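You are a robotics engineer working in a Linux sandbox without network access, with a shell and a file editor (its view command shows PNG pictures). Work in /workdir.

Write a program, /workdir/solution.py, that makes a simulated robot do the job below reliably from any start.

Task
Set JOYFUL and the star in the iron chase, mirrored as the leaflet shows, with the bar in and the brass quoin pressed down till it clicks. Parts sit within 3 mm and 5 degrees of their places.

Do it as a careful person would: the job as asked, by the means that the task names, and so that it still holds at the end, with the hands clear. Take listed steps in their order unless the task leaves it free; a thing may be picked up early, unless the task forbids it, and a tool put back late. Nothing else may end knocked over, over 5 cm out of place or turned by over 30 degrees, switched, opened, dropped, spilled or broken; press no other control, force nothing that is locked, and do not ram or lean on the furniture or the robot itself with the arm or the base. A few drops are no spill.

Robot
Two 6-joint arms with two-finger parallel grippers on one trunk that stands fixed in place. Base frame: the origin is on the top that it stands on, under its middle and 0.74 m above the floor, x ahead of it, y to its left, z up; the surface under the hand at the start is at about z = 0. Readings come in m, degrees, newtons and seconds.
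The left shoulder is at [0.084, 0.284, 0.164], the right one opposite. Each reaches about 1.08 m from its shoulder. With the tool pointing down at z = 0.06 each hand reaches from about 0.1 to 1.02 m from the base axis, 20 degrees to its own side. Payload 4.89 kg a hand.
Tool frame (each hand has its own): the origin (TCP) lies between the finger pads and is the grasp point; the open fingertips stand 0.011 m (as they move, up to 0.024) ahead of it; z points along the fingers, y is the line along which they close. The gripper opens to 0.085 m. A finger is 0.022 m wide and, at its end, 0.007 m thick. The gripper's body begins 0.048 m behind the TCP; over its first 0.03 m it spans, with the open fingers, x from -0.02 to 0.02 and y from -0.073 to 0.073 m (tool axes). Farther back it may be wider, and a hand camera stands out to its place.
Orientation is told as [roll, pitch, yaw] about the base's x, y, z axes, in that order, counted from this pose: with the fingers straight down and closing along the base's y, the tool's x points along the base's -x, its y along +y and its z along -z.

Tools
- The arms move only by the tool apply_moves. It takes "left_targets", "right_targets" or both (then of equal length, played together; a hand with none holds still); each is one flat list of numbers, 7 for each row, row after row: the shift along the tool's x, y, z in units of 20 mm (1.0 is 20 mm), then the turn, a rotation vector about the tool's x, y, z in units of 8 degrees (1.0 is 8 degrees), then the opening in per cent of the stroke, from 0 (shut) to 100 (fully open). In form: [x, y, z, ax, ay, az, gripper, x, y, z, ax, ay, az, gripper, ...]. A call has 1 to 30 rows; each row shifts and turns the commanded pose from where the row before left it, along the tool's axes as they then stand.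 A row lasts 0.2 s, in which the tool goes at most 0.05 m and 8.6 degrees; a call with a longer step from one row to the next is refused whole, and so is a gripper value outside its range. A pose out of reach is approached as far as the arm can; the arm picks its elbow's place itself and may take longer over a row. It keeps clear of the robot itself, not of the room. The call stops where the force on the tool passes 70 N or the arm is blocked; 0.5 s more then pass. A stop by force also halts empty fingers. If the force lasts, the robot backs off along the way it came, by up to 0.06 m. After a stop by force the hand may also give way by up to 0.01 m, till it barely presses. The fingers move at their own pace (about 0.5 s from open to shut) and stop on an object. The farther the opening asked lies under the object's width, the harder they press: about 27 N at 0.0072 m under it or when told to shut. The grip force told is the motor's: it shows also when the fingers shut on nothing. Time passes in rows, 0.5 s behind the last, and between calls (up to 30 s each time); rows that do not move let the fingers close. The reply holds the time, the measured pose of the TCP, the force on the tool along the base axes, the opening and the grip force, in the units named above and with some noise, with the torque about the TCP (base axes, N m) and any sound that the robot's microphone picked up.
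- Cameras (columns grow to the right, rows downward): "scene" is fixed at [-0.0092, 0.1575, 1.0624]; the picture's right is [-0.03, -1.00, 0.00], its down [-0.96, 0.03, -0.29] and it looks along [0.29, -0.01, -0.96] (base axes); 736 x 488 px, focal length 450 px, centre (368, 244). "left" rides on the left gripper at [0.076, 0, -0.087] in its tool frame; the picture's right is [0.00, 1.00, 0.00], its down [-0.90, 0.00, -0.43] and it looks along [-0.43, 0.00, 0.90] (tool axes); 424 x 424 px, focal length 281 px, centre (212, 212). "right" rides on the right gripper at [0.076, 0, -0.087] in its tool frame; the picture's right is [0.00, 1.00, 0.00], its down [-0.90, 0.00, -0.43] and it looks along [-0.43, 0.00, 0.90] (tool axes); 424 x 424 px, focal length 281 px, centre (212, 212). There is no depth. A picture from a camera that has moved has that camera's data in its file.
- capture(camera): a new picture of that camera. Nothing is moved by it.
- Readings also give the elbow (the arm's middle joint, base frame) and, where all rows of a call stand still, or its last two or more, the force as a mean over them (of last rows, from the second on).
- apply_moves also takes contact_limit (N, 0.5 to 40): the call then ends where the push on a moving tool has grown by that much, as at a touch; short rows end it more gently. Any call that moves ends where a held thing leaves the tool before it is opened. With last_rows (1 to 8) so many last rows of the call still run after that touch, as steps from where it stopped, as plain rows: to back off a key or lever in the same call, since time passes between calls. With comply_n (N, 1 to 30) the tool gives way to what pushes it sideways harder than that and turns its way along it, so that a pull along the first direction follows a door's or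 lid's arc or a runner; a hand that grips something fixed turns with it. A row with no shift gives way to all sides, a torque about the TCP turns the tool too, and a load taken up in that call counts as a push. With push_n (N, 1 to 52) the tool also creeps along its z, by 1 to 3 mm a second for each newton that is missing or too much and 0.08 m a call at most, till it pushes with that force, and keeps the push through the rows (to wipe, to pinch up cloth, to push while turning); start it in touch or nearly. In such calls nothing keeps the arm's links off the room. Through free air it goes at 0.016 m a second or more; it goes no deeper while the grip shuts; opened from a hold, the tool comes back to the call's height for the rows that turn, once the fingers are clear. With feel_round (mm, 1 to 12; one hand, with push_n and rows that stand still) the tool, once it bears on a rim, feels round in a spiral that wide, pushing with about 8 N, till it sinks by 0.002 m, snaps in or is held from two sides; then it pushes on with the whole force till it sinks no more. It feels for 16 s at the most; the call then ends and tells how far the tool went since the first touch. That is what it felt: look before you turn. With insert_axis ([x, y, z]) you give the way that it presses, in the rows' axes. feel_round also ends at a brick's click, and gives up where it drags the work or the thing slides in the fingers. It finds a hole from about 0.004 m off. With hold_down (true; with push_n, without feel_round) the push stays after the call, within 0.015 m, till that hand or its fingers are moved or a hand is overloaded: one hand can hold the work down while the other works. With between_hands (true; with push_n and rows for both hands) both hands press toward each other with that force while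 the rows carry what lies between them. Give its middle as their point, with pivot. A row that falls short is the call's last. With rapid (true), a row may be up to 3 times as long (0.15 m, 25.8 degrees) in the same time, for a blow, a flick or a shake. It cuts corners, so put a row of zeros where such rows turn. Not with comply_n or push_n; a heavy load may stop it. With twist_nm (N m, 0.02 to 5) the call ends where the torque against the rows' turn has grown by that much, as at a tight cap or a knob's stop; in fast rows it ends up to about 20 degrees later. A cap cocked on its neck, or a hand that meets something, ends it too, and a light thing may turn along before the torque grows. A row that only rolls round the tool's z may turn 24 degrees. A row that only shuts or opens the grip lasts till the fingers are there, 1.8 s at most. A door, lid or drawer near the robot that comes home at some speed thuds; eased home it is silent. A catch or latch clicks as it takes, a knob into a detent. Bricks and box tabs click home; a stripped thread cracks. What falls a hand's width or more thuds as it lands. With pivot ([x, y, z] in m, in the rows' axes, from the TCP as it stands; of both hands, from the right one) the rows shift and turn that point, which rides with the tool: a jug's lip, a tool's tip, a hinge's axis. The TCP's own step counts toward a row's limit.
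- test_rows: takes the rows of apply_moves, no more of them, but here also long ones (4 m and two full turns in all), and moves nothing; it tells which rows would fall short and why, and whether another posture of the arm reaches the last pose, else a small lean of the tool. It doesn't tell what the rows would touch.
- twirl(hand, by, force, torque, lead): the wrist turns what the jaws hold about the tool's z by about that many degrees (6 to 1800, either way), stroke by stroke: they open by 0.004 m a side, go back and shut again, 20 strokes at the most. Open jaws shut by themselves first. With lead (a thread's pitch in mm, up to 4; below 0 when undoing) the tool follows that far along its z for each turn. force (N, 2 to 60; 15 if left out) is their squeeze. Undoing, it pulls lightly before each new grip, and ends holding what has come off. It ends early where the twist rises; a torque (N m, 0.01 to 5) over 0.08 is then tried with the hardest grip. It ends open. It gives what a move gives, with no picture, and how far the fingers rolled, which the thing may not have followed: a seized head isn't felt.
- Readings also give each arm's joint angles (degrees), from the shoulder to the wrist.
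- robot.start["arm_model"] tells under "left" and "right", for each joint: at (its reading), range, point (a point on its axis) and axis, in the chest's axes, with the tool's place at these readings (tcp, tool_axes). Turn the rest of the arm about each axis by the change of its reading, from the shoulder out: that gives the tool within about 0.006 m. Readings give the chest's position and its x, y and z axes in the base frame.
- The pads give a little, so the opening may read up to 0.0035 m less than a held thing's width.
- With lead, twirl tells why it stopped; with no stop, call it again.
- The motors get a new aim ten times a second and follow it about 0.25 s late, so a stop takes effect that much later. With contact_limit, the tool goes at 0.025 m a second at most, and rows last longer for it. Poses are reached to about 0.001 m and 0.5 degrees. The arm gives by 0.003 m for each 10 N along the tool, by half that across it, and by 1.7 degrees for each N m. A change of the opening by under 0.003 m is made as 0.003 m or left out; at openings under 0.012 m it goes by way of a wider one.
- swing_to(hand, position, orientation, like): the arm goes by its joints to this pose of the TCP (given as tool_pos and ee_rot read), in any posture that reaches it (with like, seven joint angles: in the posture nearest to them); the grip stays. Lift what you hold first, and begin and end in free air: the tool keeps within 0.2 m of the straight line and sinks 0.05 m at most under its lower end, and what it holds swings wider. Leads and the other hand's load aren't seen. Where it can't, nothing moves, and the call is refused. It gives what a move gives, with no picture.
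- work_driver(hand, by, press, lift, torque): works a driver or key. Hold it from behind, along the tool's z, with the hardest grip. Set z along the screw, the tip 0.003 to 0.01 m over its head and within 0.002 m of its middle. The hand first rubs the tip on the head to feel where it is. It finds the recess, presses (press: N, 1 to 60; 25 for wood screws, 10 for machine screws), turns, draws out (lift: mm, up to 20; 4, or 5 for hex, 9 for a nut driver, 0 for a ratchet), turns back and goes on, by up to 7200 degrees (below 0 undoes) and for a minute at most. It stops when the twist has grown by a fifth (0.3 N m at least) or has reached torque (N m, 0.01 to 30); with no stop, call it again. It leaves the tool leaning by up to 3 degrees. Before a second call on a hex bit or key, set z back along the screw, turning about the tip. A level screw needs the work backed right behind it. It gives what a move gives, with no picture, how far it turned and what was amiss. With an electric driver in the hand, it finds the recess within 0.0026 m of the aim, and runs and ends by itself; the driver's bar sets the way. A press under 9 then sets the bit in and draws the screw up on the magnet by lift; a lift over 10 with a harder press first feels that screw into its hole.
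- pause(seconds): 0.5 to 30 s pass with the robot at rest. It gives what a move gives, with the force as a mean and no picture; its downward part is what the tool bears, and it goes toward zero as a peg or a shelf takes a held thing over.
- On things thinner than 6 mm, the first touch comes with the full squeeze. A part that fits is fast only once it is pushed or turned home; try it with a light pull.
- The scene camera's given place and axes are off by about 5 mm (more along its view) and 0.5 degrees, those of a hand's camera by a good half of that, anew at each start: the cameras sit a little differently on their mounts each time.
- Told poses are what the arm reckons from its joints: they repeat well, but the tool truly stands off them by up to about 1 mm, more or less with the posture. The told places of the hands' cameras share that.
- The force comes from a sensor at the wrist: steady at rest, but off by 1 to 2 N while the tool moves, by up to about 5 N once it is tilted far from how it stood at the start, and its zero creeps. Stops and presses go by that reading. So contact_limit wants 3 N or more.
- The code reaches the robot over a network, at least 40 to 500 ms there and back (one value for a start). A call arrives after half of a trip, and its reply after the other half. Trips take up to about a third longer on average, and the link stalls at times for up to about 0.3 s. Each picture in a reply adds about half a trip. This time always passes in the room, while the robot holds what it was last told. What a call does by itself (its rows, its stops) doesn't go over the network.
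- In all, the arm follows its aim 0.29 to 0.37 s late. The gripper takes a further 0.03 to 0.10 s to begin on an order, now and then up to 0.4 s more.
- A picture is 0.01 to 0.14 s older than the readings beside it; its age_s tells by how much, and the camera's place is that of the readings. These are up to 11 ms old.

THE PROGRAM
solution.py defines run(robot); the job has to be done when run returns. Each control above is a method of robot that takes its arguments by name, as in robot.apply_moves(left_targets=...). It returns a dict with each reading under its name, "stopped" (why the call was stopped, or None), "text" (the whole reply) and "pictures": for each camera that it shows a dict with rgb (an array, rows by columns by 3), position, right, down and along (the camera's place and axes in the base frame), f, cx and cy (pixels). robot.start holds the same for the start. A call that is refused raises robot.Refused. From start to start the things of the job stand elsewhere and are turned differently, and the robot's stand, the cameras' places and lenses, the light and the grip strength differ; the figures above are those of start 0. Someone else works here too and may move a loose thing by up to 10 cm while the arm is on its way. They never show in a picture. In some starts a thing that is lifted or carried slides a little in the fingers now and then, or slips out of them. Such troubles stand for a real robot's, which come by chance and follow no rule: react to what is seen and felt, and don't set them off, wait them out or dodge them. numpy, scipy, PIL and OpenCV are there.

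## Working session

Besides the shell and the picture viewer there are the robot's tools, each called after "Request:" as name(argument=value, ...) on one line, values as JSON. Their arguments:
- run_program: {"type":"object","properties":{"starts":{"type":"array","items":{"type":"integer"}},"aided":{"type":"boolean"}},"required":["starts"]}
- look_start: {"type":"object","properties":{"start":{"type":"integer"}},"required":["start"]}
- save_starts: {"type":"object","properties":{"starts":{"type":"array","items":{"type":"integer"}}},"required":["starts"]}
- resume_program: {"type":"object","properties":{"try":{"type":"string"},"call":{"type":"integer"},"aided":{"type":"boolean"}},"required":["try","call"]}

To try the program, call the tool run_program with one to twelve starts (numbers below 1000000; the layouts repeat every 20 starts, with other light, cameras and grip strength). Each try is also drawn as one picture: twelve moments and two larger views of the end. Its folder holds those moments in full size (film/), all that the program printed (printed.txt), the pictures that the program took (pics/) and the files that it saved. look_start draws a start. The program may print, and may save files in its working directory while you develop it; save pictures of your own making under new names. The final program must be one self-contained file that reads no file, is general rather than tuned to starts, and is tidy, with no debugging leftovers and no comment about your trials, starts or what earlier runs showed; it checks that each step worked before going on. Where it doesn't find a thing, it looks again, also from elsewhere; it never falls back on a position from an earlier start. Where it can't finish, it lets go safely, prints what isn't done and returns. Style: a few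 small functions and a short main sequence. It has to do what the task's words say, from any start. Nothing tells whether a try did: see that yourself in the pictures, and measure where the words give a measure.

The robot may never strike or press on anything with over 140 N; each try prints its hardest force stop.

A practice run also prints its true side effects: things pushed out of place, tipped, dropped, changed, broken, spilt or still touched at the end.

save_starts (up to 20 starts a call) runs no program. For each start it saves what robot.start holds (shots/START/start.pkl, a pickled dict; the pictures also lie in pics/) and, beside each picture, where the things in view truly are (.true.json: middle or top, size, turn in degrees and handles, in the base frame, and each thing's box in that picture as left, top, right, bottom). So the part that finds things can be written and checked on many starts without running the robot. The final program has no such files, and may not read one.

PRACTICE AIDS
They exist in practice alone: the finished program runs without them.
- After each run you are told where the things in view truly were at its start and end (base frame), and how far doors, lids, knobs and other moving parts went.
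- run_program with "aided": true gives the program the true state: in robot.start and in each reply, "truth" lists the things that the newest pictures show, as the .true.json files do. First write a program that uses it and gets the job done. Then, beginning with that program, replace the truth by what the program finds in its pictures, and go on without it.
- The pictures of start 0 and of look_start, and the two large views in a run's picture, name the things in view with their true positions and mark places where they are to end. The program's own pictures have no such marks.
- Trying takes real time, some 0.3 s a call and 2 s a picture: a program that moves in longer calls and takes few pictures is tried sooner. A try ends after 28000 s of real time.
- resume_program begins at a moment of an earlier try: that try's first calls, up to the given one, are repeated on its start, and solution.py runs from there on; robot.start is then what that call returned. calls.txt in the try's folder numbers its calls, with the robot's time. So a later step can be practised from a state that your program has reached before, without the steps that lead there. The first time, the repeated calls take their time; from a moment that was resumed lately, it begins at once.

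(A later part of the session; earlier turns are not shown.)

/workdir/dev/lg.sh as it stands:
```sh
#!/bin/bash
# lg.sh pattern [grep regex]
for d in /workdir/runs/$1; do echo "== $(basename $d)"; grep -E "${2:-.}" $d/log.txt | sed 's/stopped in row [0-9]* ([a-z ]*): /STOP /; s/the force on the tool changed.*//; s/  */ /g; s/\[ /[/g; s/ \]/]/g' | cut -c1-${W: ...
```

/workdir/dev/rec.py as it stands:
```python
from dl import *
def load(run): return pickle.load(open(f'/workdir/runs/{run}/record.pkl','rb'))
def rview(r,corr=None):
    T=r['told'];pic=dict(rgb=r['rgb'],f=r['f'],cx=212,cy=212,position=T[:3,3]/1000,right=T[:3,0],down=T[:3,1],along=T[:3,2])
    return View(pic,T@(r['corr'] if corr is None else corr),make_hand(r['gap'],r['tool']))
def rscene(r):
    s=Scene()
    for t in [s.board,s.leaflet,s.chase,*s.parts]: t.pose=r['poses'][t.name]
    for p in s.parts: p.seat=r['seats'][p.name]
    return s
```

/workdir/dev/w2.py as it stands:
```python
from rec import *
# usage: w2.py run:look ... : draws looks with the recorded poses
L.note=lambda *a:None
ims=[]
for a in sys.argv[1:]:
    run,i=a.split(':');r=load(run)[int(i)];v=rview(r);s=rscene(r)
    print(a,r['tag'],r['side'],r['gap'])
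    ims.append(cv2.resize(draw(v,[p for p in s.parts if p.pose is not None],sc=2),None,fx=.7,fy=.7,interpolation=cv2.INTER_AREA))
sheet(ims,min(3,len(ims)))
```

```bash
cd /workdir/dev; W=170 ./lg.sh '039_start506' 'TROUBLE|found (quoin)|pick|GREM|press' | tail -32;  W=170 ./lg.sh '039_start507' 'TROUBLE|found (quoin)|pick|GREM|press|SEAT quoin' | tail -32; W=200 ./lg.sh 039_start501 | grep -B4 refused
```

```text
 731 found quoin 0.46 [295. 64. 34.] 0/90 False
 773 LOOK 60 pick
 773 found quoin 0.61 [295. 67. 34.] 0/90 False
 782 LOOK 61 pick
 782 TROUBLE quoin does not lie where it was seen 
 852 found quoin 0.44 [295. 64. 33.] -180/90 False
 898 LOOK 67 pick
 898 found quoin 0.56 [295. 67. 34.] -180/90 False
 909 LOOK 68 pick
 909 TROUBLE quoin does not lie where it was seen 
 950 found quoin 0.45 [295. 64. 33.] 1/90 False
 994 LOOK 74 pick
 995 found quoin 0.56 [295. 67. 34.] -180/90 False
1002 LOOK 75 pick
1002 found quoin 1.11 [295. 66. 34.] -180/90 False
1002 pick quoin rolls 1 right hold [0. 0. 23.85] lean 45 open 36 moved [-0.12 -1.37 0.01] [0. -0.08 -0.]
1016 GREMLIN dropped quoin [296.7 -44.9 52.86] chase [164.51 -75.42 13.57]
1016 TROUBLE gremlin 
1038 found quoin 0.63 [321. -24. 19.] 32/0 False
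1067 LOOK 81 pick
1067 TROUBLE quoin does not lie where it was seen 
1106 found quoin 0.51 [321. -24. 19.] 47/90 False
1148 LOOK 87 pick
1148 found quoin 0.60 [321. -24. 20.] 38/90 False
1148 pick quoin rolls 1 right hold [0. 0. 21.] lean 0 open 64 moved [0.23 -0.29 0.02] [-0.29 -0. -0.]
1170 LOOK 89 pick
1170 found quoin 1.07 [295. 47. 20.] 104/90 False
1170 pick quoin rolls 1 right hold [-2.5 0. 26.12] lean 60 open 64 moved [0.4 0.68 0.01] [-0.14 -0. 0.]
1191 LOOK 91 pick
1191 found quoin 0.81 [294. 108. 19.] 90/0 False
1191 pick quoin rolls 0 right hold [-2.5 0. 24.87] lean 15 open 64 moved [-0.13 1.68 0.01] [0. -0. 0.24]
1224 press 20 34.1 [-4.5 -3.8 21.9] True None
 731 LOOK 62 pick
 732 TROUBLE quoin does not lie where it was seen 
 748 found quoin 0.71 [374. -14. 19.] -1/0 False
 778 LOOK 68 pick
 778 found quoin 0.98 [373. -15. 19.] -1/0 False
 778 pick quoin rolls 0 left hold [-2.5 0. 24.5] lean 0 open 64 moved [-0.99 -0.17 -0.] [0. 0. 0.08]
 788 GREMLIN dropped quoin [254.35 -69.26 55.88] chase [264.75 -75.43 13.49]
 788 TROUBLE gremlin 
 808 found quoin 0.85 [283. -57. 47.] -0/0 False
 833 TROUBLE the left arm did not get there: STOP the held thing left the tool; the commanded pose is now the measured one 
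 851 found quoin 0.91 [281. -57. 47.] -0/0 False
 886 LOOK 79 pick
 886 found quoin 1.06 [281. -56. 47.] -0/0 False
 886 pick quoin rolls 0 left hold [2.5 0. 24.5] lean 0 open 64 moved [0.34 0.66 0.] [-0. 0.01 -0.05]
 897 GREMLIN dropped quoin [238.52 -75.91 55.79] chase [264.69 -75.31 13.47]
 897 TROUBLE gremlin 
 915 found quoin 0.61 [240. -75. 24.] -0/0 True
 926 TROUBLE the quoin does not click 
 944 found quoin 0.61 [237. -75. 31.] -0/25 False
 971 LOOK 88 pick
 972 found quoin 0.50 [241. -75. 31.] 2/74 False
 980 LOOK 89 pick
 980 found quoin 0.63 [241. -75. 38.] 8/83 False
 992 LOOK 90 pick
 992 found quoin 0.70 [241. -74. 36.] -5/78 False
 992 pick quoin rolls 1 right hold [-2.5 0. 21.] lean 18 open 64 moved [0.76 0.47 -2.14] [3.45 5.21 -1.95]
1022 LOOK 92 pick
1022 found quoin 0.87 [274. 141. 19.] 91/0 False
1022 pick quoin rolls 0 right hold [-2.5 0. 24.5] lean 0 open 64 moved [-0.6 -3.15 0.02] [-0. -0. 1.12]
1050 SEAT quoin fit 0.89 score 0.89 54 [-0.1 -0.17 2.06] free 0.91 [0.14 -0.15 2.] 1.1
1057 press 20 34.300000000000004 [-5.3 -3.7 19.5] True None
1068 SEAT quoin fit 0.87 score 0.87 161 [-0.08 -0.15 0.4] free 0.90 [-0.76 -0.15 0.35] 3.6
 951 found quoin 0.86 [326. -25. 19.] -90/0 False
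 951 pick quoin rolls 0 right hold [0. 0. 21.] lean 0 open 64 moved [0.21 0.15 0.01] [0. 0.01 0.12]
 956 gap 50.0 50.0
 961 SHORT [25.23 -44.81 1.11] [0.7 0.9 -0.8] STOP the held thing left the tool; the commanded pose is now the measured one
 962 TROUBLE a move was refused: row 1 steps farther than a row can; nothing moved 
```

```bash
cd /workdir/dev; export OMP_NUM_THREADS=1; python w2.py 039_start511:27 039_start511:35 039_start511:39 039_start511:43 039_start505:89 039_start505:109 039_start506:61 039_start506:81 039_start507:88
```

```text
039_start511:27 pick right 49.9
039_start511:35 pick right 49.9
039_start511:39 pick right 49.9
039_start511:43 pick right 36.8
039_start505:89 inspect left 71.7
039_start505:109 inspect left 71.7
039_start506:61 pick right 35.9
039_start506:81 pick right 64.69999999999999
039_start507:88 pick left 64.4
```

View /workdir/tmp/a.png

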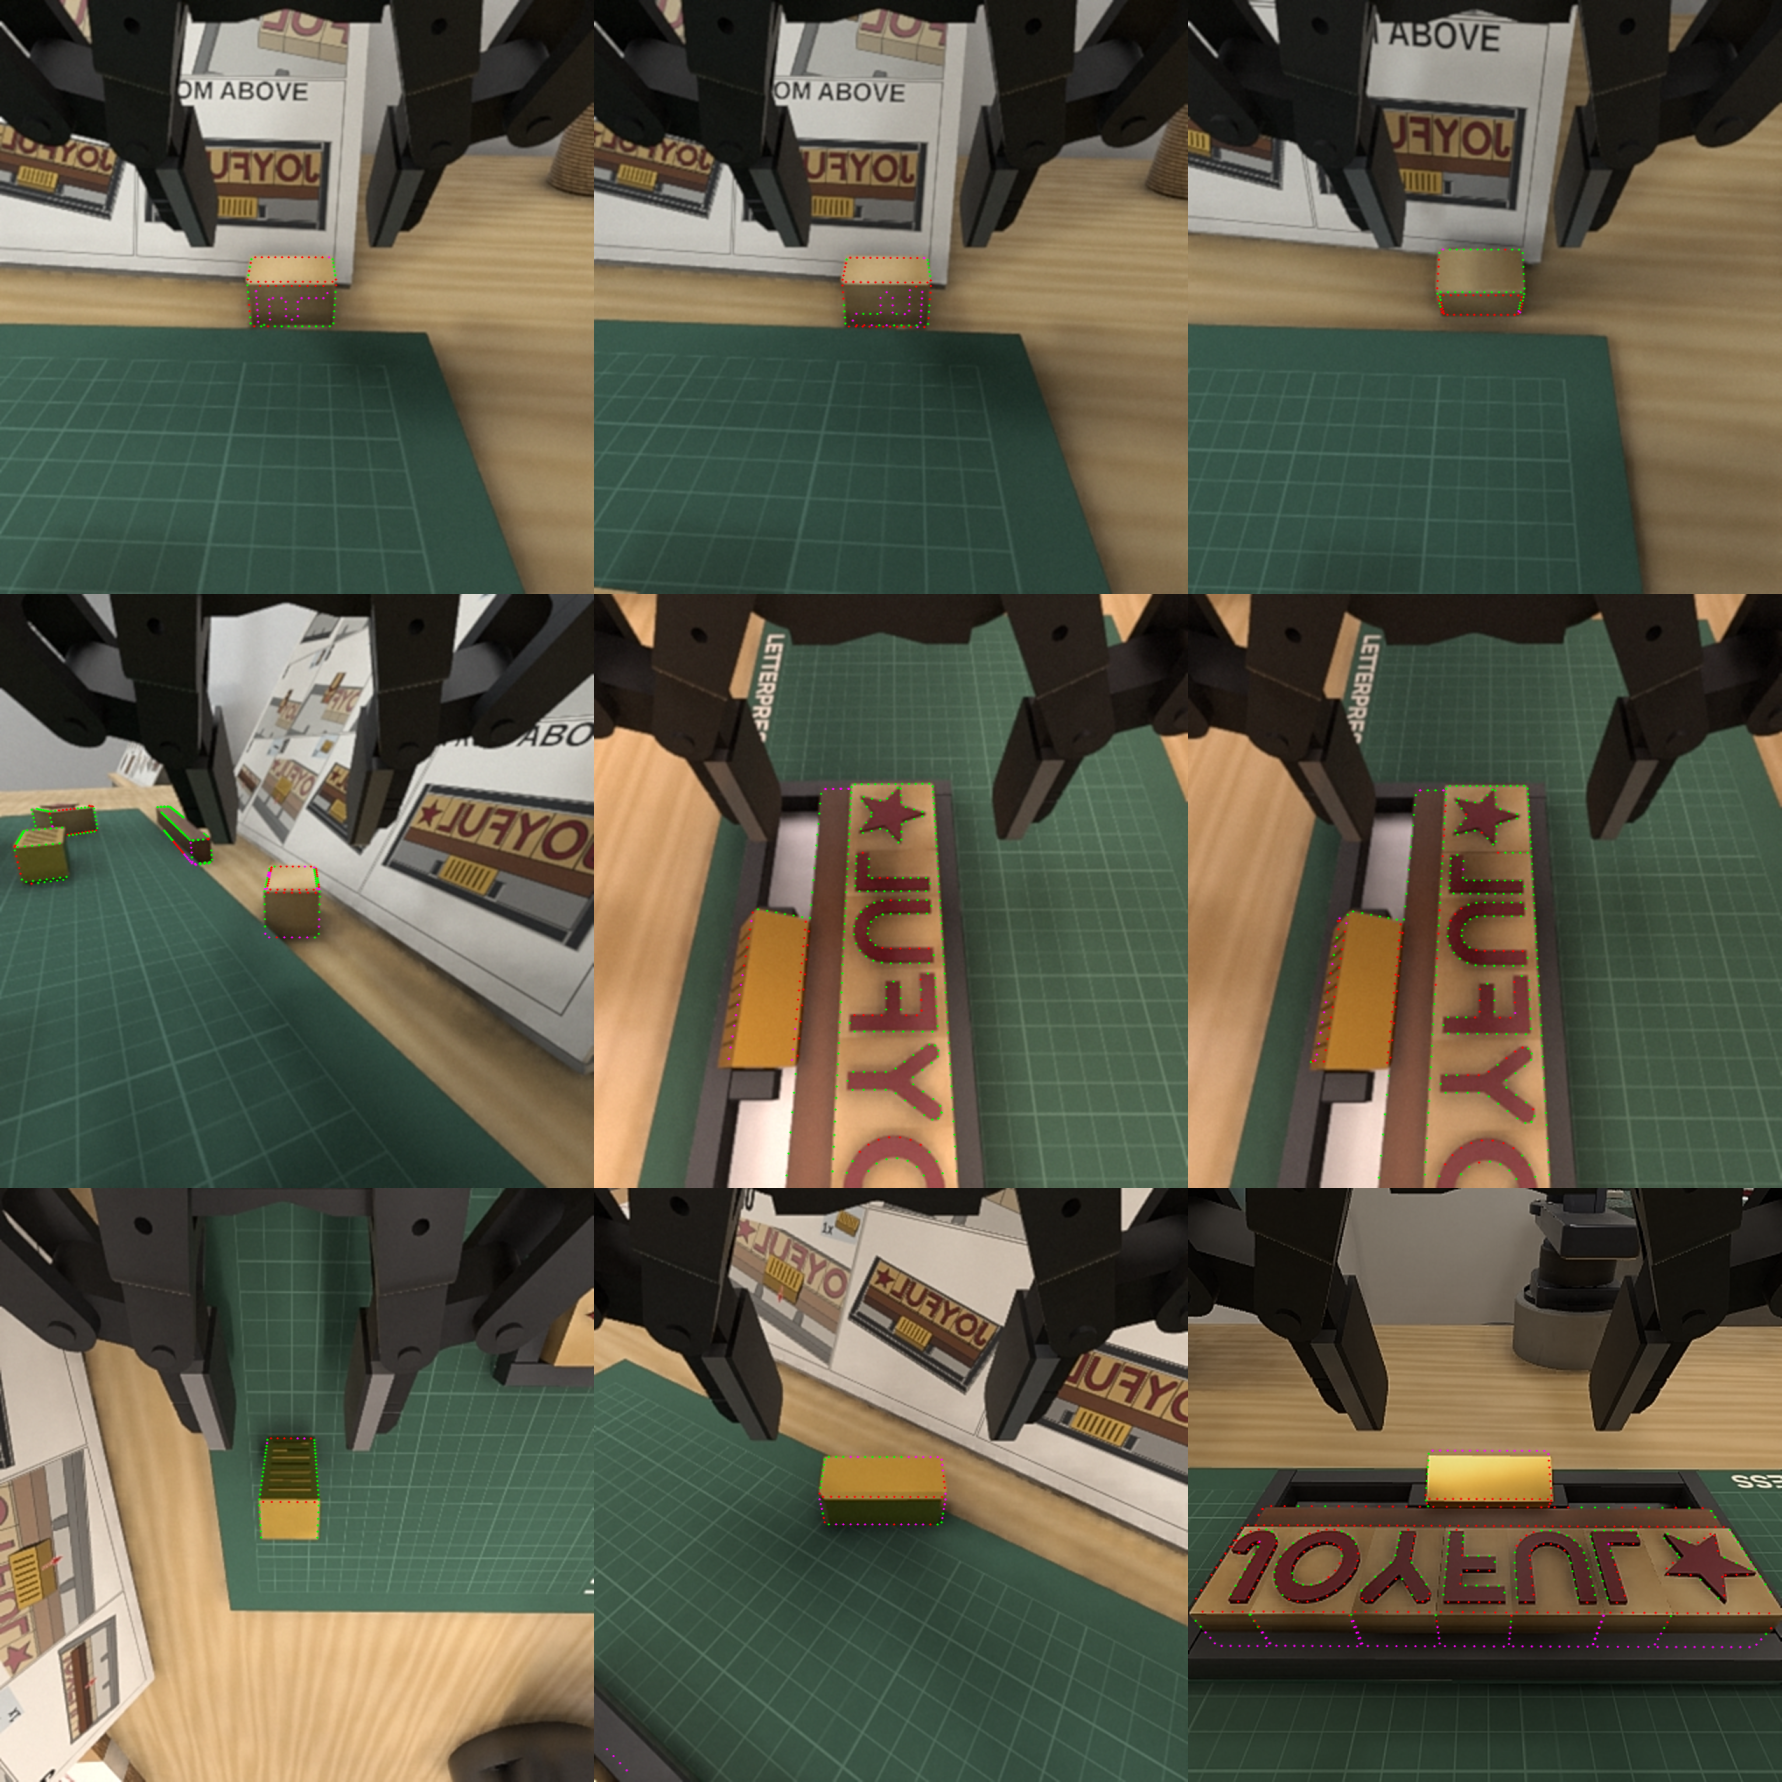

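```bash
cd /workdir/dev; wc -l p*.py; cat p4_find.py
```

```text
  111 p1_geometry.py
  214 p2_shapes.py
  254 p3_track.py
  482 p4_find.py
  137 p5_arm.py
  169 p6_plan.py
  475 p7_work.py
   31 p8_main.py
 1873 total


# ---------------------------------------------------------------- finding things

COLOURS = {
    'mat': lambda red, blue: (red < -0.13) & (blue < -0.05) & (blue > red - 0.1),
    'ink': lambda red, blue: (red + blue > 0.3) & (red > 0.3),
    'paper': lambda red, blue: (abs(red) < 0.12) & (blue > -0.14),
    'wood': lambda red, blue: (red > -0.03) & (red + blue < 0.1) & (blue < -0.08) & (blue > -1),
    'brown': lambda red, blue: (red > 0.15) & (abs(red + blue - 0.17) < 0.3),
    'brass': lambda red, blue: (red > -0.25) & (red < 0.03 - 0.45 * blue) & (blue < -0.1),
}
# How far off a first guess may be, in mm and degrees, for a tilted, a flat and a seated part.
TILTED, FLAT = (8, 8, 4, 6, 6, 8), (8, 8, 0.05, 0.05, 0.05, 8)
SEATED = (0.2, 0.2, 0.01, 0.01, 0.01, 0.2)
QUARTER_TURNS = pose(turn=Rotation.create_group('O').as_rotvec(degrees=True))
ANY_TURNS = pose(turn=Rotation.random(4000, 0).as_rotvec(degrees=True))


def coloured(view, name):
    return COLOURS[name](view.red, view.blue)


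def blobs(mask, least):
    """The pixels of each patch of the mask, largest first."""
    _, labels = cv2.connectedComponents(mask.astype(np.uint8))
    sizes = np.bincount(labels.ravel())
    return [np.argwhere(labels == i)[:, ::-1]
            for i in np.argsort(-sizes) if i and sizes[i] >= least]


def mat_points(view):
    """Points of the largest green patch in a view, and of those that fit on one mat with it."""
    mask = cv2.morphologyEx(coloured(view, 'mat').astype(np.uint8), cv2.MORPH_OPEN, np.ones((3, 3)))
    points = np.zeros((0, 3))
    for pixels in blobs(mask, 150):
        patch = view.onto(pixels, BOARD[2])
        if 50 < patch[:, 0].mean() < 700 and abs(patch[:, 1].mean()) < 600:
            joined = np.r_[points, patch]
            size = np.sort(cv2.minAreaRect(np.float32(joined[:, :2]))[1])
            if not len(points) or (size < np.multiply(BOARD[:2], 1.06)).all():
                points = joined
    return points


def mat_middle(view):
    """The middle of what shows of the mat, or None."""
    points = mat_points(view)
    return np.percentile(points, [2, 98], axis=0).mean(0) if len(points) else None


def rectangles(view, size, height, middle, allowed, count=4):
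    """Poses of the likeliest level rectangles of this size and height, by their four edges."""
    scale, found = (view.eye[2] - height) / view.focal * 1.2, []
    cells = int(min(800 / scale, 480))
    half = np.round(np.array(size) / 2 / scale).astype(int)
    square = np.float32([(0, 0), (cells, 0), (cells, cells), (0, cells)])
    layers = np.dstack([view.tone, allowed.astype(np.float32)])
    sum_of_colours = np.array([[1., 1, 1, 0]])
    for yaw in np.arange(0, 180, min(7.5, 200 * scale / max(size))):
        plan = pose((*middle[:2], height), yaw * Z) @ pose(-cells * scale / 2 * (X + Y))
        world = place(plan, square @ np.eye(2, 3) * scale)
        local = (world - view.eye) @ view.pose[:3, :3]
        pixels = local[:, :2] / local[:, 2:] * view.focal + view.centre
        flat = cv2.warpPerspective(layers, cv2.getPerspectiveTransform(np.float32(pixels), square),
                                   (cells, cells))
        slopes = [np.sqrt(cv2.transform(cv2.Sobel(flat, -1, 1 - i, i) ** 2, sum_of_colours))
                  for i in (0, 1)]
        score = flat[..., 3].copy()
        for i in (0, 1):
            firm = np.maximum(slopes[i] - 1.5 * slopes[1 - i], 0)
            firm = cv2.dilate(firm / (firm + 0.6), np.ones((3, 3)))
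            firm = cv2.blur(firm, (1, 2 * half[1] - 1) if i == 0 else (2 * half[0] - 1, 1))
            score *= np.roll(firm, half[i], 1 - i) * np.roll(firm, -half[i], 1 - i)
        for _ in range(count):
            _, best, _, cell = cv2.minMaxLoc(score)
            found.append((best, plan @ pose((cell[0] * scale, cell[1] * scale, 0))))
            cv2.circle(score, cell, int(half.min()) + 3, 0, -1)
    kept = []
    for _, frame in sorted(found, key=lambda item: -item[0]):
        if all(np.linalg.norm(frame[:3, 3] - other[:3, 3]) > 8 for other in kept):
            kept.append(frame)
    return kept[:count]


def mark_match(view, part, frames, shown=slice(None)):
    """How well the marks that show on a part's top agree with the picture, at each pose."""
    if part.colour == 'wood':
        signal = view.red + view.blue
    else:
        green = view.rgb[..., 1]
        signal = (cv2.medianBlur(np.uint8(green), 9) - green) / (green + 8)
    values, marks = sample(signal, view.project(place(frames, part.top[shown]))), part.marks[shown]
    return unit(values - values.mean(-1, keepdims=True)) @ unit(marks - marks.mean())


def facing(view, frames):
    """How squarely the tops of things at these poses face the camera."""
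    return np.sum(unit(view.eye - frames[..., :3, 3]) * frames[..., :3, 2], -1)


def likeness(views, part, hiding):
    """From 0 to 1, how well the colour and the marks in the pictures suit a part at its pose.

    The marks are judged from near by where that is possible.
    """
    core = place(part.pose, box_skin([-part.half * 0.7, part.half * 0.7], 6))
    top, others = place(part.pose, part.top), [other for other in hiding if other is not part]
    points = np.r_[core, top[::3]]
    colour, ink, near_marks, far_marks = 0, 0, [], []
    for view in views:
        pixels = view.project(points[view.shows(points, [view.hand] + others)])
        if len(pixels) > len(points) / 4:
            red, blue = sample(view.red, pixels), sample(view.blue, pixels)
            inked = COLOURS['ink'](red, blue) & (part.colour == 'wood')
            glare = (sample(view.rgb, pixels)[:, 1] > 225) & (part.colour == 'brass')
            colour = max(colour, 1.25 * np.mean(COLOURS[part.colour](red, blue) | inked | glare))
            ink = max(ink, inked.mean())
            shown = view.shows(top, [view.hand] + others) & (facing(view, part.pose) > 0.25)
            if part.marks is not None and shown[part.marks > 0].mean() > 0.25:
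                match = mark_match(view, part, part.pose, shown)
                match /= 0.85 if part.colour == 'wood' else 0.5
                if np.linalg.norm(view.eye - part.pose[:3, 3]) < 260:
                    near_marks.append(match)
                else:
                    far_marks.append(max(match, 0.9 * (part.colour == 'brass')))
    marks = near_marks or far_marks
    unseen = 1 if part.marks is None else 0.8 * max(0, 1 - 3 * ink)
    return min(colour, 1) * (np.clip(max(marks), 0.3, 1) if marks else unseen)


def is_flat(frame):
    return np.abs(frame[2, :3]).max() > 0.9995


def laid(view, part, bed, turns, point, pixel):
    """Poses of a part, turned as given and lying on a bed, with this point of it at a pixel."""
    frames = bed @ turns
    offsets = rotate(frames, [point])[:, 0]
    heights = bed[2, 3] - place(turns, corners(part.boxes[0]))[..., 2].min(-1) + offsets[:, 2]
    frames[:, :3, 3] = view.onto(np.tile(pixel, (len(turns), 1)), heights) - offsets
    return frames


class Scene:
    """What is known of the things on the table. A pose of None means that the thing is lost."""

    def __init__(self):
        self.parts, self.chase = make_parts(), make_chase()
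        x, y, z = np.divide(BOARD, 2)
        self.board = Thing('board', [[(-x, -y, -2 * z), (x, y, 0)]])
        self.leaflet = Thing('leaflet', [[(-2, -215, -20), (150, 215, 300)]])
        self.table = Thing('table', STAND_BOXES, at=np.eye(4))
        self.bare_mat, self.doubtful = None, []

    def solids(self, but=None):
        things = [self.table, self.board, self.leaflet, self.chase, *self.parts]
        return [thing for thing in things if thing.pose is not None and thing is not but]

    def hiding(self):
        return [thing for thing in (self.chase, *self.parts) if thing.pose is not None]

    def loose(self):
        """The parts that are still to be set, in their order."""
        return [part for part in self.parts if part.seat is None]

    def seated(self):
        return [part for part in self.parts if part.seat is not None]

    def forget_loose(self):
        for part in self.loose():
            part.pose = None

    def lying(self):
        """The loose parts whose poses are known."""
        return [part for part in self.loose() if part.pose is not None]

    def covered(self, part):
        """Whether a loose part lies on or over this one."""
        return distance_to(self.lying(), place(part.pose, part.top) + 10 * Z).min() < 10

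    def on_chase(self, part):
        """Whether a part reaches over the inside of the chase."""
        points = place(between(self.chase.pose, part.pose), part.skin)
        return (np.abs(points[:, :2]) < (INNER_X, INNER_Y)).all(1).any()

    def is_stale(self):
        """Whether the part due next is lost, or a set part that was covered can be checked now."""
        return (any(part.pose is None for part in self.loose()[:1])
                or not all(map(self.covered, self.doubtful)))

    def level(self, points):
        """Height of the top of whatever is known to lie under these points."""
        height = np.zeros(np.shape(points)[:-1])
        for thing in [self.board] + self.hiding():
            inverse = np.linalg.inv(thing.pose)
            feet = place(inverse, points * (1, 1, 0))
            for box in thing.boxes:
                ends = [(corner - feet) / (inverse[:3, 2] + 1e-9) for corner in box]
                enter, leave = np.minimum(*ends).max(-1), np.maximum(*ends).min(-1)
                height = np.maximum(height, leave * (leave > enter))
        return height

    def clearance(self, points, but=None):
        """How far each point is from the nearest known thing."""
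        return distance_to(self.solids(but), points)

    def open_ground(self, view):
        """Mask of the pixels in which a lost part may show."""
        pixels = np.dstack(np.indices(view.red.shape)[::-1])
        spots = place(np.linalg.inv(self.board.pose), view.onto(pixels, 15))
        near = (np.abs(spots[..., 0]) < 260) & (np.abs(spots[..., 1]) < 420)
        known = [part for part in self.parts if part.pose is not None and part not in self.doubtful]
        taken = view.cover([view.hand], 1) | view.cover(known) | self.on_leaflet(view, pixels)
        return near & ~taken

    def on_leaflet(self, view, pixels):
        if self.leaflet.pose is None:
            return np.zeros(pixels.shape[:2], bool)
        spots = place(np.linalg.inv(self.leaflet.pose), view.onto(pixels, 25))
        return (spots[..., 0] > -10) & (np.abs(spots[..., 1]) < 215 + spots[..., 0])

    def find_board(self, view):
        """Fits a rectangle to the green mat. Tells whether all of the board is in the view."""
        points = mat_points(view)
        if not len(points):
            return False
        centre, size, yaw = cv2.minAreaRect(np.float32(points[:, :2]))
        yaw = (yaw + 90 * (size[0] > size[1]) + 90) % 180 - 90
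        whole = np.allclose(sorted(size), BOARD[:2], rtol=0.06)
        if whole:
            self.board.pose, self.bare_mat = pose((*centre, BOARD[2]), yaw * Z), points
        return whole

    def find_leaflet(self, view):
        """Fits a line to where the table gives way to the paper, beyond the board."""
        x, y = np.meshgrid(np.arange(100, 330.), np.arange(-420, 421, 4.))
        points = place(self.board.pose, np.dstack([x, y, np.full_like(x, -BOARD[2])]))
        paper = coloured(view, 'paper') & ~view.cover([view.hand], 2) & (view.tone[..., 1] > 4.2)
        pixels = view.project(points)
        paper = (sample(paper.astype(np.float32), pixels) > 0.5) & view.frames(pixels)
        paper = cv2.morphologyEx(paper.astype(np.uint8), cv2.MORPH_OPEN, np.ones((2, 3))) > 0
        foot = points[np.arange(len(x)), paper.argmax(1)][paper.any(1)]
        lines = [(foot[:, 0] + foot[:, 1] * np.tan(np.radians(yaw)), yaw)
                 for yaw in np.arange(-25, 25, 0.5)]
        votes = [(abs(xs - x0) < 3, x0, yaw) for xs, yaw in lines for x0 in xs[::3]]
        if not votes:
            return False
        on_line, x0, yaw = max(votes, key=lambda vote: vote[0].sum())
        line = pose((x0, 0, 0), yaw * Z)
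        along = place(np.linalg.inv(line), foot[on_line])[:, 1]
        self.leaflet.pose = line @ pose((0, (along.min() + along.max()) / 2, 0), LEAFLET_LEAN * Y)
        may_reach = LEAFLET_WIDTH - np.ptp(along) / 2
        self.leaflet.boxes[0] = [(-2, -may_reach, -20), (150, may_reach, 300)]
        return np.ptp(along) > 200

    def find_chase(self, view):
        """Tries the rectangles on the board that have the size of the chase, either way round."""
        pixels = np.dstack(np.indices(view.red.shape)[::-1])
        spots = place(np.linalg.inv(self.board.pose), view.onto(pixels, 20))
        allowed = (np.abs(spots[..., :2]) < np.add(BOARD[:2], 100) / 2).all(-1)
        top, tried = BOARD[2] + PLATE + WALL_TOP, []
        for size in ((2 * INNER_X, 2 * INNER_Y), (2 * (INNER_X + WALL), 2 * (INNER_Y + WALL))):
            for frame, half_turn in product(
                    rectangles(view, size, top, self.board.pose[:3, 3], allowed, 2), (0, 180)):
                self.chase.pose = frame @ pose(-WALL_TOP * Z, half_turn * Z)
                fit, count = track(self.chase, [view], (6, 6, 4, 0.01, 0.01, 3), radii=WIDE_SEARCH)
                tried.append((fit * (count > 60), self.chase.pose))
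        fit, frame = max(tried, key=lambda item: item[0])
        self.chase.pose = self.on_board(frame, view) if fit > 0.45 else None
        return fit > 0.45

    def on_board(self, frame, view):
        """The pose of the chase, slid along the line of sight to where it stands on the board."""
        return pose(view.onto(view.project(frame[:3, 3]), BOARD[2] + PLATE), heading(frame) * Z)

    def beds(self, middle, size):
        """Tilts and heights at which something of this size may lie around a level pose."""
        grid = box_skin([np.r_[-size / 2, 0], np.r_[size / 2, 0]], 4)
        levels = self.level(place(middle, grid))
        flat = [pose(levels.max() * Z), pose(levels.min() * Z)]
        if np.ptp(levels) < 1:
            return flat[:1]
        slope = rotate(middle, np.linalg.lstsq(grid, levels - levels.mean(), rcond=None)[0])
        steepness = np.clip(np.degrees(np.arctan(np.linalg.norm(slope))), 3, 35)
        return flat + [pose((levels.min() + levels.max()) / 2 * Z, unit(np.cross(slope, Z)) * tilt)
                       for tilt in (steepness, 22)]

    def borne(self, part, frame):
        """Whether a part at a level pose has something under it on all sides of its middle."""
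        points, heights = place(frame, part.skin), part.skin @ frame[2, :3].round()
        on_foot = heights < heights.min() + 2
        borne = part.skin[on_foot & (self.level(points) > points[:, 2] - 3)]
        return len(borne) > 0 and ((borne.min(0) < 4) & (borne.max(0) > -4)).sum() > 1

    def settle(self, views, part, frame):
        """Fits a lying part from this guess on. Gives how sure that is, the part and its pose."""
        part.pose, spread, hiding = frame, FLAT if is_flat(frame) else TILTED, self.hiding()
        views = views[:1] + [view for view in views[1:]
                             if view.shows(frame[None, :3, 3], [view.hand])[0]]
        track(part, views[:1], spread, hiding, radii=(5, 3, 2))
        part.pose = slid_to_ends(views, part, hiding)
        fit, count = track(part, views, spread, hiding, radii=(3, 2, 1.5))
        score = fit * likeness(views, part, hiding) * min(1, count / 25)
        frame, part.pose = part.pose, None
        odds = 0.93 if spread is TILTED else 1 if self.borne(part, frame) else 0.65
        fits = [(score * odds * (1 if frame[2, 2] > -0.7 else 0.85), part, frame)]
        if spread is TILTED and fits[0][0] > 0.3:
            fits.append(self.settle(views, part, self.flattened(part, frame)))
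        return max(fits, key=lambda fit: fit[0])

    def flattened(self, part, frame):
        """A tilted pose of a part, laid flat on what is under its middle."""
        axis = np.abs(frame[2, :3]).argmax()
        up = frame[:3, axis] * np.sign(frame[2, axis])
        drop = frame[2, 3] - self.level(frame[None, :3, 3])[0] - part.half[axis]
        return nudged(frame, np.r_[-drop * Z, turn_onto(up, Z)])

    def by_glyph(self, views, blocks):
        """Fits for the patches of red in the first view."""
        view, yaws = views[0], pose(turn=np.arange(0, 360, 10)[:, None] * Z)
        least = 50 * (view.focal / view.eye[2]) ** 2
        for pixels in blobs(coloured(view, 'ink') & self.open_ground(view), least)[:12]:
            guesses, pixel = [], pixels.mean(0)
            beds = self.beds(pose(view.onto(pixel, 30)), np.array([40, 40]))
            for block, bed, stance in product(blocks, beds, pose(turn=UPRIGHT + ON_A_SIDE)):
                middle = np.average(block.top, 0, block.marks - block.marks.min())
                frames = laid(view, block, bed, yaws @ stance, middle, pixel)
                scores = mark_match(view, block, frames) * (facing(view, frames) > 0.25)
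                peaks = (scores > np.roll(scores, 1)) & (scores >= np.roll(scores, -1))
                guesses += [(scores[i] + 0.05 * stance[2, 2], block, frames[i])
                            for i in np.flatnonzero(peaks)]
            guesses.sort(key=lambda guess: -guess[0])
            for score, block, frame in guesses[:3 + 4 * len(beds)]:
                if score > max(0.5, guesses[0][0] - 0.2):
                    yield self.settle(views, block, frame)

    def by_outline(self, views, part, rolls):
        """Fits for rectangles in the first view that match the part in one of these stances."""
        view, middle = views[0], views[0].onto(views[0].centre, 0)
        allowed = self.open_ground(view) & coloured(view, part.colour)
        allowed = cv2.morphologyEx(allowed.astype(np.uint8), cv2.MORPH_CLOSE, np.ones((5, 5)))
        for stance in pose(turn=rolls):
            size = np.abs(stance[:3, :3]) @ part.size
            for frame in rectangles(view, size[:2], size[2] + 6, middle, allowed):
                turns = pose(turn=np.add((0, 180), heading(frame))[:, None] * Z) @ stance
                for bed in self.beds(frame, size[:2] + 4):
                    for guess in laid(view, part, bed, turns[:1 + (part.colour == 'wood')],
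                                      stance[2, :3] * size[2] / 2, view.project(frame[:3, 3])):
                        yield self.settle(views, part, guess)

    def by_silhouette(self, views, part):
        """Fits for patches in the first view that have the shape of the part at any slant."""
        view, ways = views[0], pose(turn=np.arange(0, 360, 15)[:, None] * Z)[:, :2, 0].T
        mask = self.open_ground(view) & (coloured(view, part.colour) | coloured(view, 'ink'))
        mask = cv2.morphologyEx(mask.astype(np.uint8), cv2.MORPH_OPEN, np.ones((5, 5)))
        for pixels in blobs(mask, 150):
            ground = self.level(view.onto(pixels, 30)).min()
            frames = laid(view, part, pose(ground * Z), ANY_TURNS, 0 * X, pixels.mean(0))
            reaches = (view.project(place(frames, corners(part.boxes[0]))) @ ways).max(1)
            misses = np.abs(reaches - (pixels @ ways).max(0)).mean(1)
            for i in np.argsort(misses)[:min(16, np.sum(misses < 3))]:
                yield self.settle(views, part, frames[i])

    def by_place(self, views, bar):
        """Fits for the bar in its slot, where the row beside it outshines its outline."""
        for back, high_end in product((0, 4, 8), (0, 1, -1)):
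            guess = nudged(place_in_chase(bar),
                           (-back, 8 * high_end, 6 * abs(high_end), 4 * high_end, 0, 0))
            fit = self.settle(views, bar, self.chase.pose @ guess)
            seat = between(self.chase.pose, fit[2])
            if in_place(bar, seat) or overhang(bar, seat):
                yield fit

    def accept(self, fits, least):
        """Gives each lost part the pose that fits best, unless something else is there."""
        for score, part, frame in sorted(fits, key=lambda fit: -fit[0]):
            core = place(frame, box_skin([4 - part.half, part.half - 4], 8))
            if score > least and part.pose is None and self.clearance(core).min() > 0:
                part.pose, seat = frame, between(self.chase.pose, frame)
                part.seat = seat if in_place(part, seat) else None
                note('found', part.name, '%.2f' % score, frame[:3, 3].round(), '%.0f/%.0f' % (heading(frame), angle(frame[:3, 2], Z)), part.seat is not None)

    def find_parts(self, views):
        """Looks for lost parts that show their face, and for the one due next in any stance."""
        orders = [views[i:] + views[:i] for i in range(len(views))]
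        for part in self.loose()[:1]:
            if part.name == 'bar':
                self.accept(self.by_place(views, part), 0.4)
        for least, order in product((0.7, 0.5), orders):
            lost = [part for part in self.parts if part.pose is None]
            if any(part.colour == 'wood' for part in lost):
                self.accept(self.by_glyph(order, [p for p in lost if p.colour == 'wood']), least)
            for part in lost:
                if part.colour != 'wood':
                    turns = UPRIGHT + [90 * Y] * (part.name == 'bar')
                    self.accept(self.by_outline(order, part, turns), least)
        for part in self.loose()[:1]:
            if part.pose is None:
                searches = [self.by_outline(order, part, ON_A_SIDE + FACE_DOWN) for order in orders]
                searches += [self.by_silhouette(order, part) for order in orders]
                self.accept([fit for search in searches for fit in search], 0.35)

    def confirm(self, views, part):
        """Refines the pose of a lying part from near by. Tells whether it is there at all.

        The part may turn out to lie in another way that has much the same outline.
        """
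        start = part.pose
        score, _, frame = self.settle(views, part, start)
        fits = [(score + 0.12, part, frame)]
        for turn in QUARTER_TURNS if score < 0.7 else ():
            growth = np.abs(turn[:3, :3]) @ part.half - part.half
            if np.abs(growth).max() < 2.1:
                other = shifted(start @ turn, np.abs(start[2, :3]) @ growth * Z)
                fits.append(self.settle(views, part, other))
        self.accept(fits, 0.5)
        return part.pose is not None

    def follow_chase(self, views):
        """Refines the pose of the chase, and then the seats of the parts that are set in it."""
        hiding, riders = self.hiding(), self.seated()
        fit, count = track(self.chase, views, (1.5, 1.5, 0.01, 0.01, 0.01, 1), hiding,
                           radii=WIDE_SEARCH, riders=riders)
        note('chase fit %.2f' % fit, count, self.chase.pose[:3, 3], '%.2f' % heading(self.chase.pose))
        found = fit > 0.35 and count > 30
        for part in riders if found else ():
            fit, count = track(part, views, SEATED, hiding, radii=(2, 1.5))
            if fit > 0.5 and count > 25:
                part.seat = between(self.chase.pose, part.pose)
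            part.pose = self.chase.pose @ part.seat
        return found

    def match_views(self, views):
        """Takes up the arm's small errors, so that all views agree with the first on the chase."""
        seen = []
        for view in views[::-1]:
            fit, count = track(self.chase, [view], (1.5, 1.5, 0.01, 0.01, 0.01, 0.5), self.hiding(),
                               radii=(3, 2, 1.5), riders=self.seated())
            if fit > 0.5 and count > 60:
                seen.append((view, self.chase.pose))
        for view, frame in seen:
            error = self.chase.pose @ np.linalg.inv(frame)
            view.pose, view.hand.pose = error @ view.pose, error @ view.hand.pose

    def check_seat(self, views, part, least=0.4):
        """Tells whether a part lies flat in its place in the chase, and notes just where."""
        if part.seat is None:
            turns = between(self.chase.pose @ alike(part), part.pose)
            turn = alike(part)[np.linalg.norm(turn_of(turns), axis=1).argmin()]
            part.pose = self.chase.pose @ place_in_chase(part) @ turn
        hiding = self.hiding()
        part.pose = slid_to_ends(views, part, hiding)
        proud = 1.5 if part.name == 'quoin' else 0.01
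        fit, count = track(part, views, (2, 2, proud, 0.01, 0.01, 2), hiding, radii=(4, 3, 2, 1.5))
        seat, score = between(self.chase.pose, part.pose), fit * likeness(views, part, hiding)
        free_fit, _ = track(part, views, (2, 2, 2, 4, 4, 2), hiding)
        note('SEAT', part.name, 'fit %.2f score %.2f' % (fit, score), count, (seat - place_in_chase(part))[:3, 3], 'free %.2f' % free_fit, (between(self.chase.pose, part.pose) - place_in_chase(part))[:3, 3], '%.1f' % angle(part.pose[:3, 2], Z))
        good = score > least and count > 15 and fit > free_fit - 0.25 and in_place(part, seat)
        part.seat = seat if good else part.seat
        part.pose = None if part.seat is None else self.chase.pose @ part.seat
        return good

    def review(self, views, older):
        """Finds board and chase again, checks the parts that are set and looks for the others."""
        self.find_board(views[0])
        before = self.chase.pose
        if not self.follow_chase(views) and not self.find_chase(views[0]):
            self.chase.pose = before
        for part in self.parts:
            part.pose = None if part.seat is None else self.chase.pose @ part.seat
        self.match_views(views)
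        self.doubtful = [part for part in self.seated() if not self.check_seat(views, part, 0.7)]
        self.find_parts(views + older)
        covered = list(filter(self.covered, self.doubtful))
        gone = [part for part in self.doubtful
                if part not in covered and not self.check_seat(views, part)]
        self.doubtful = covered
        for part in gone:
            part.seat = part.pose = None
        if gone:
            self.find_parts(views + older)
```

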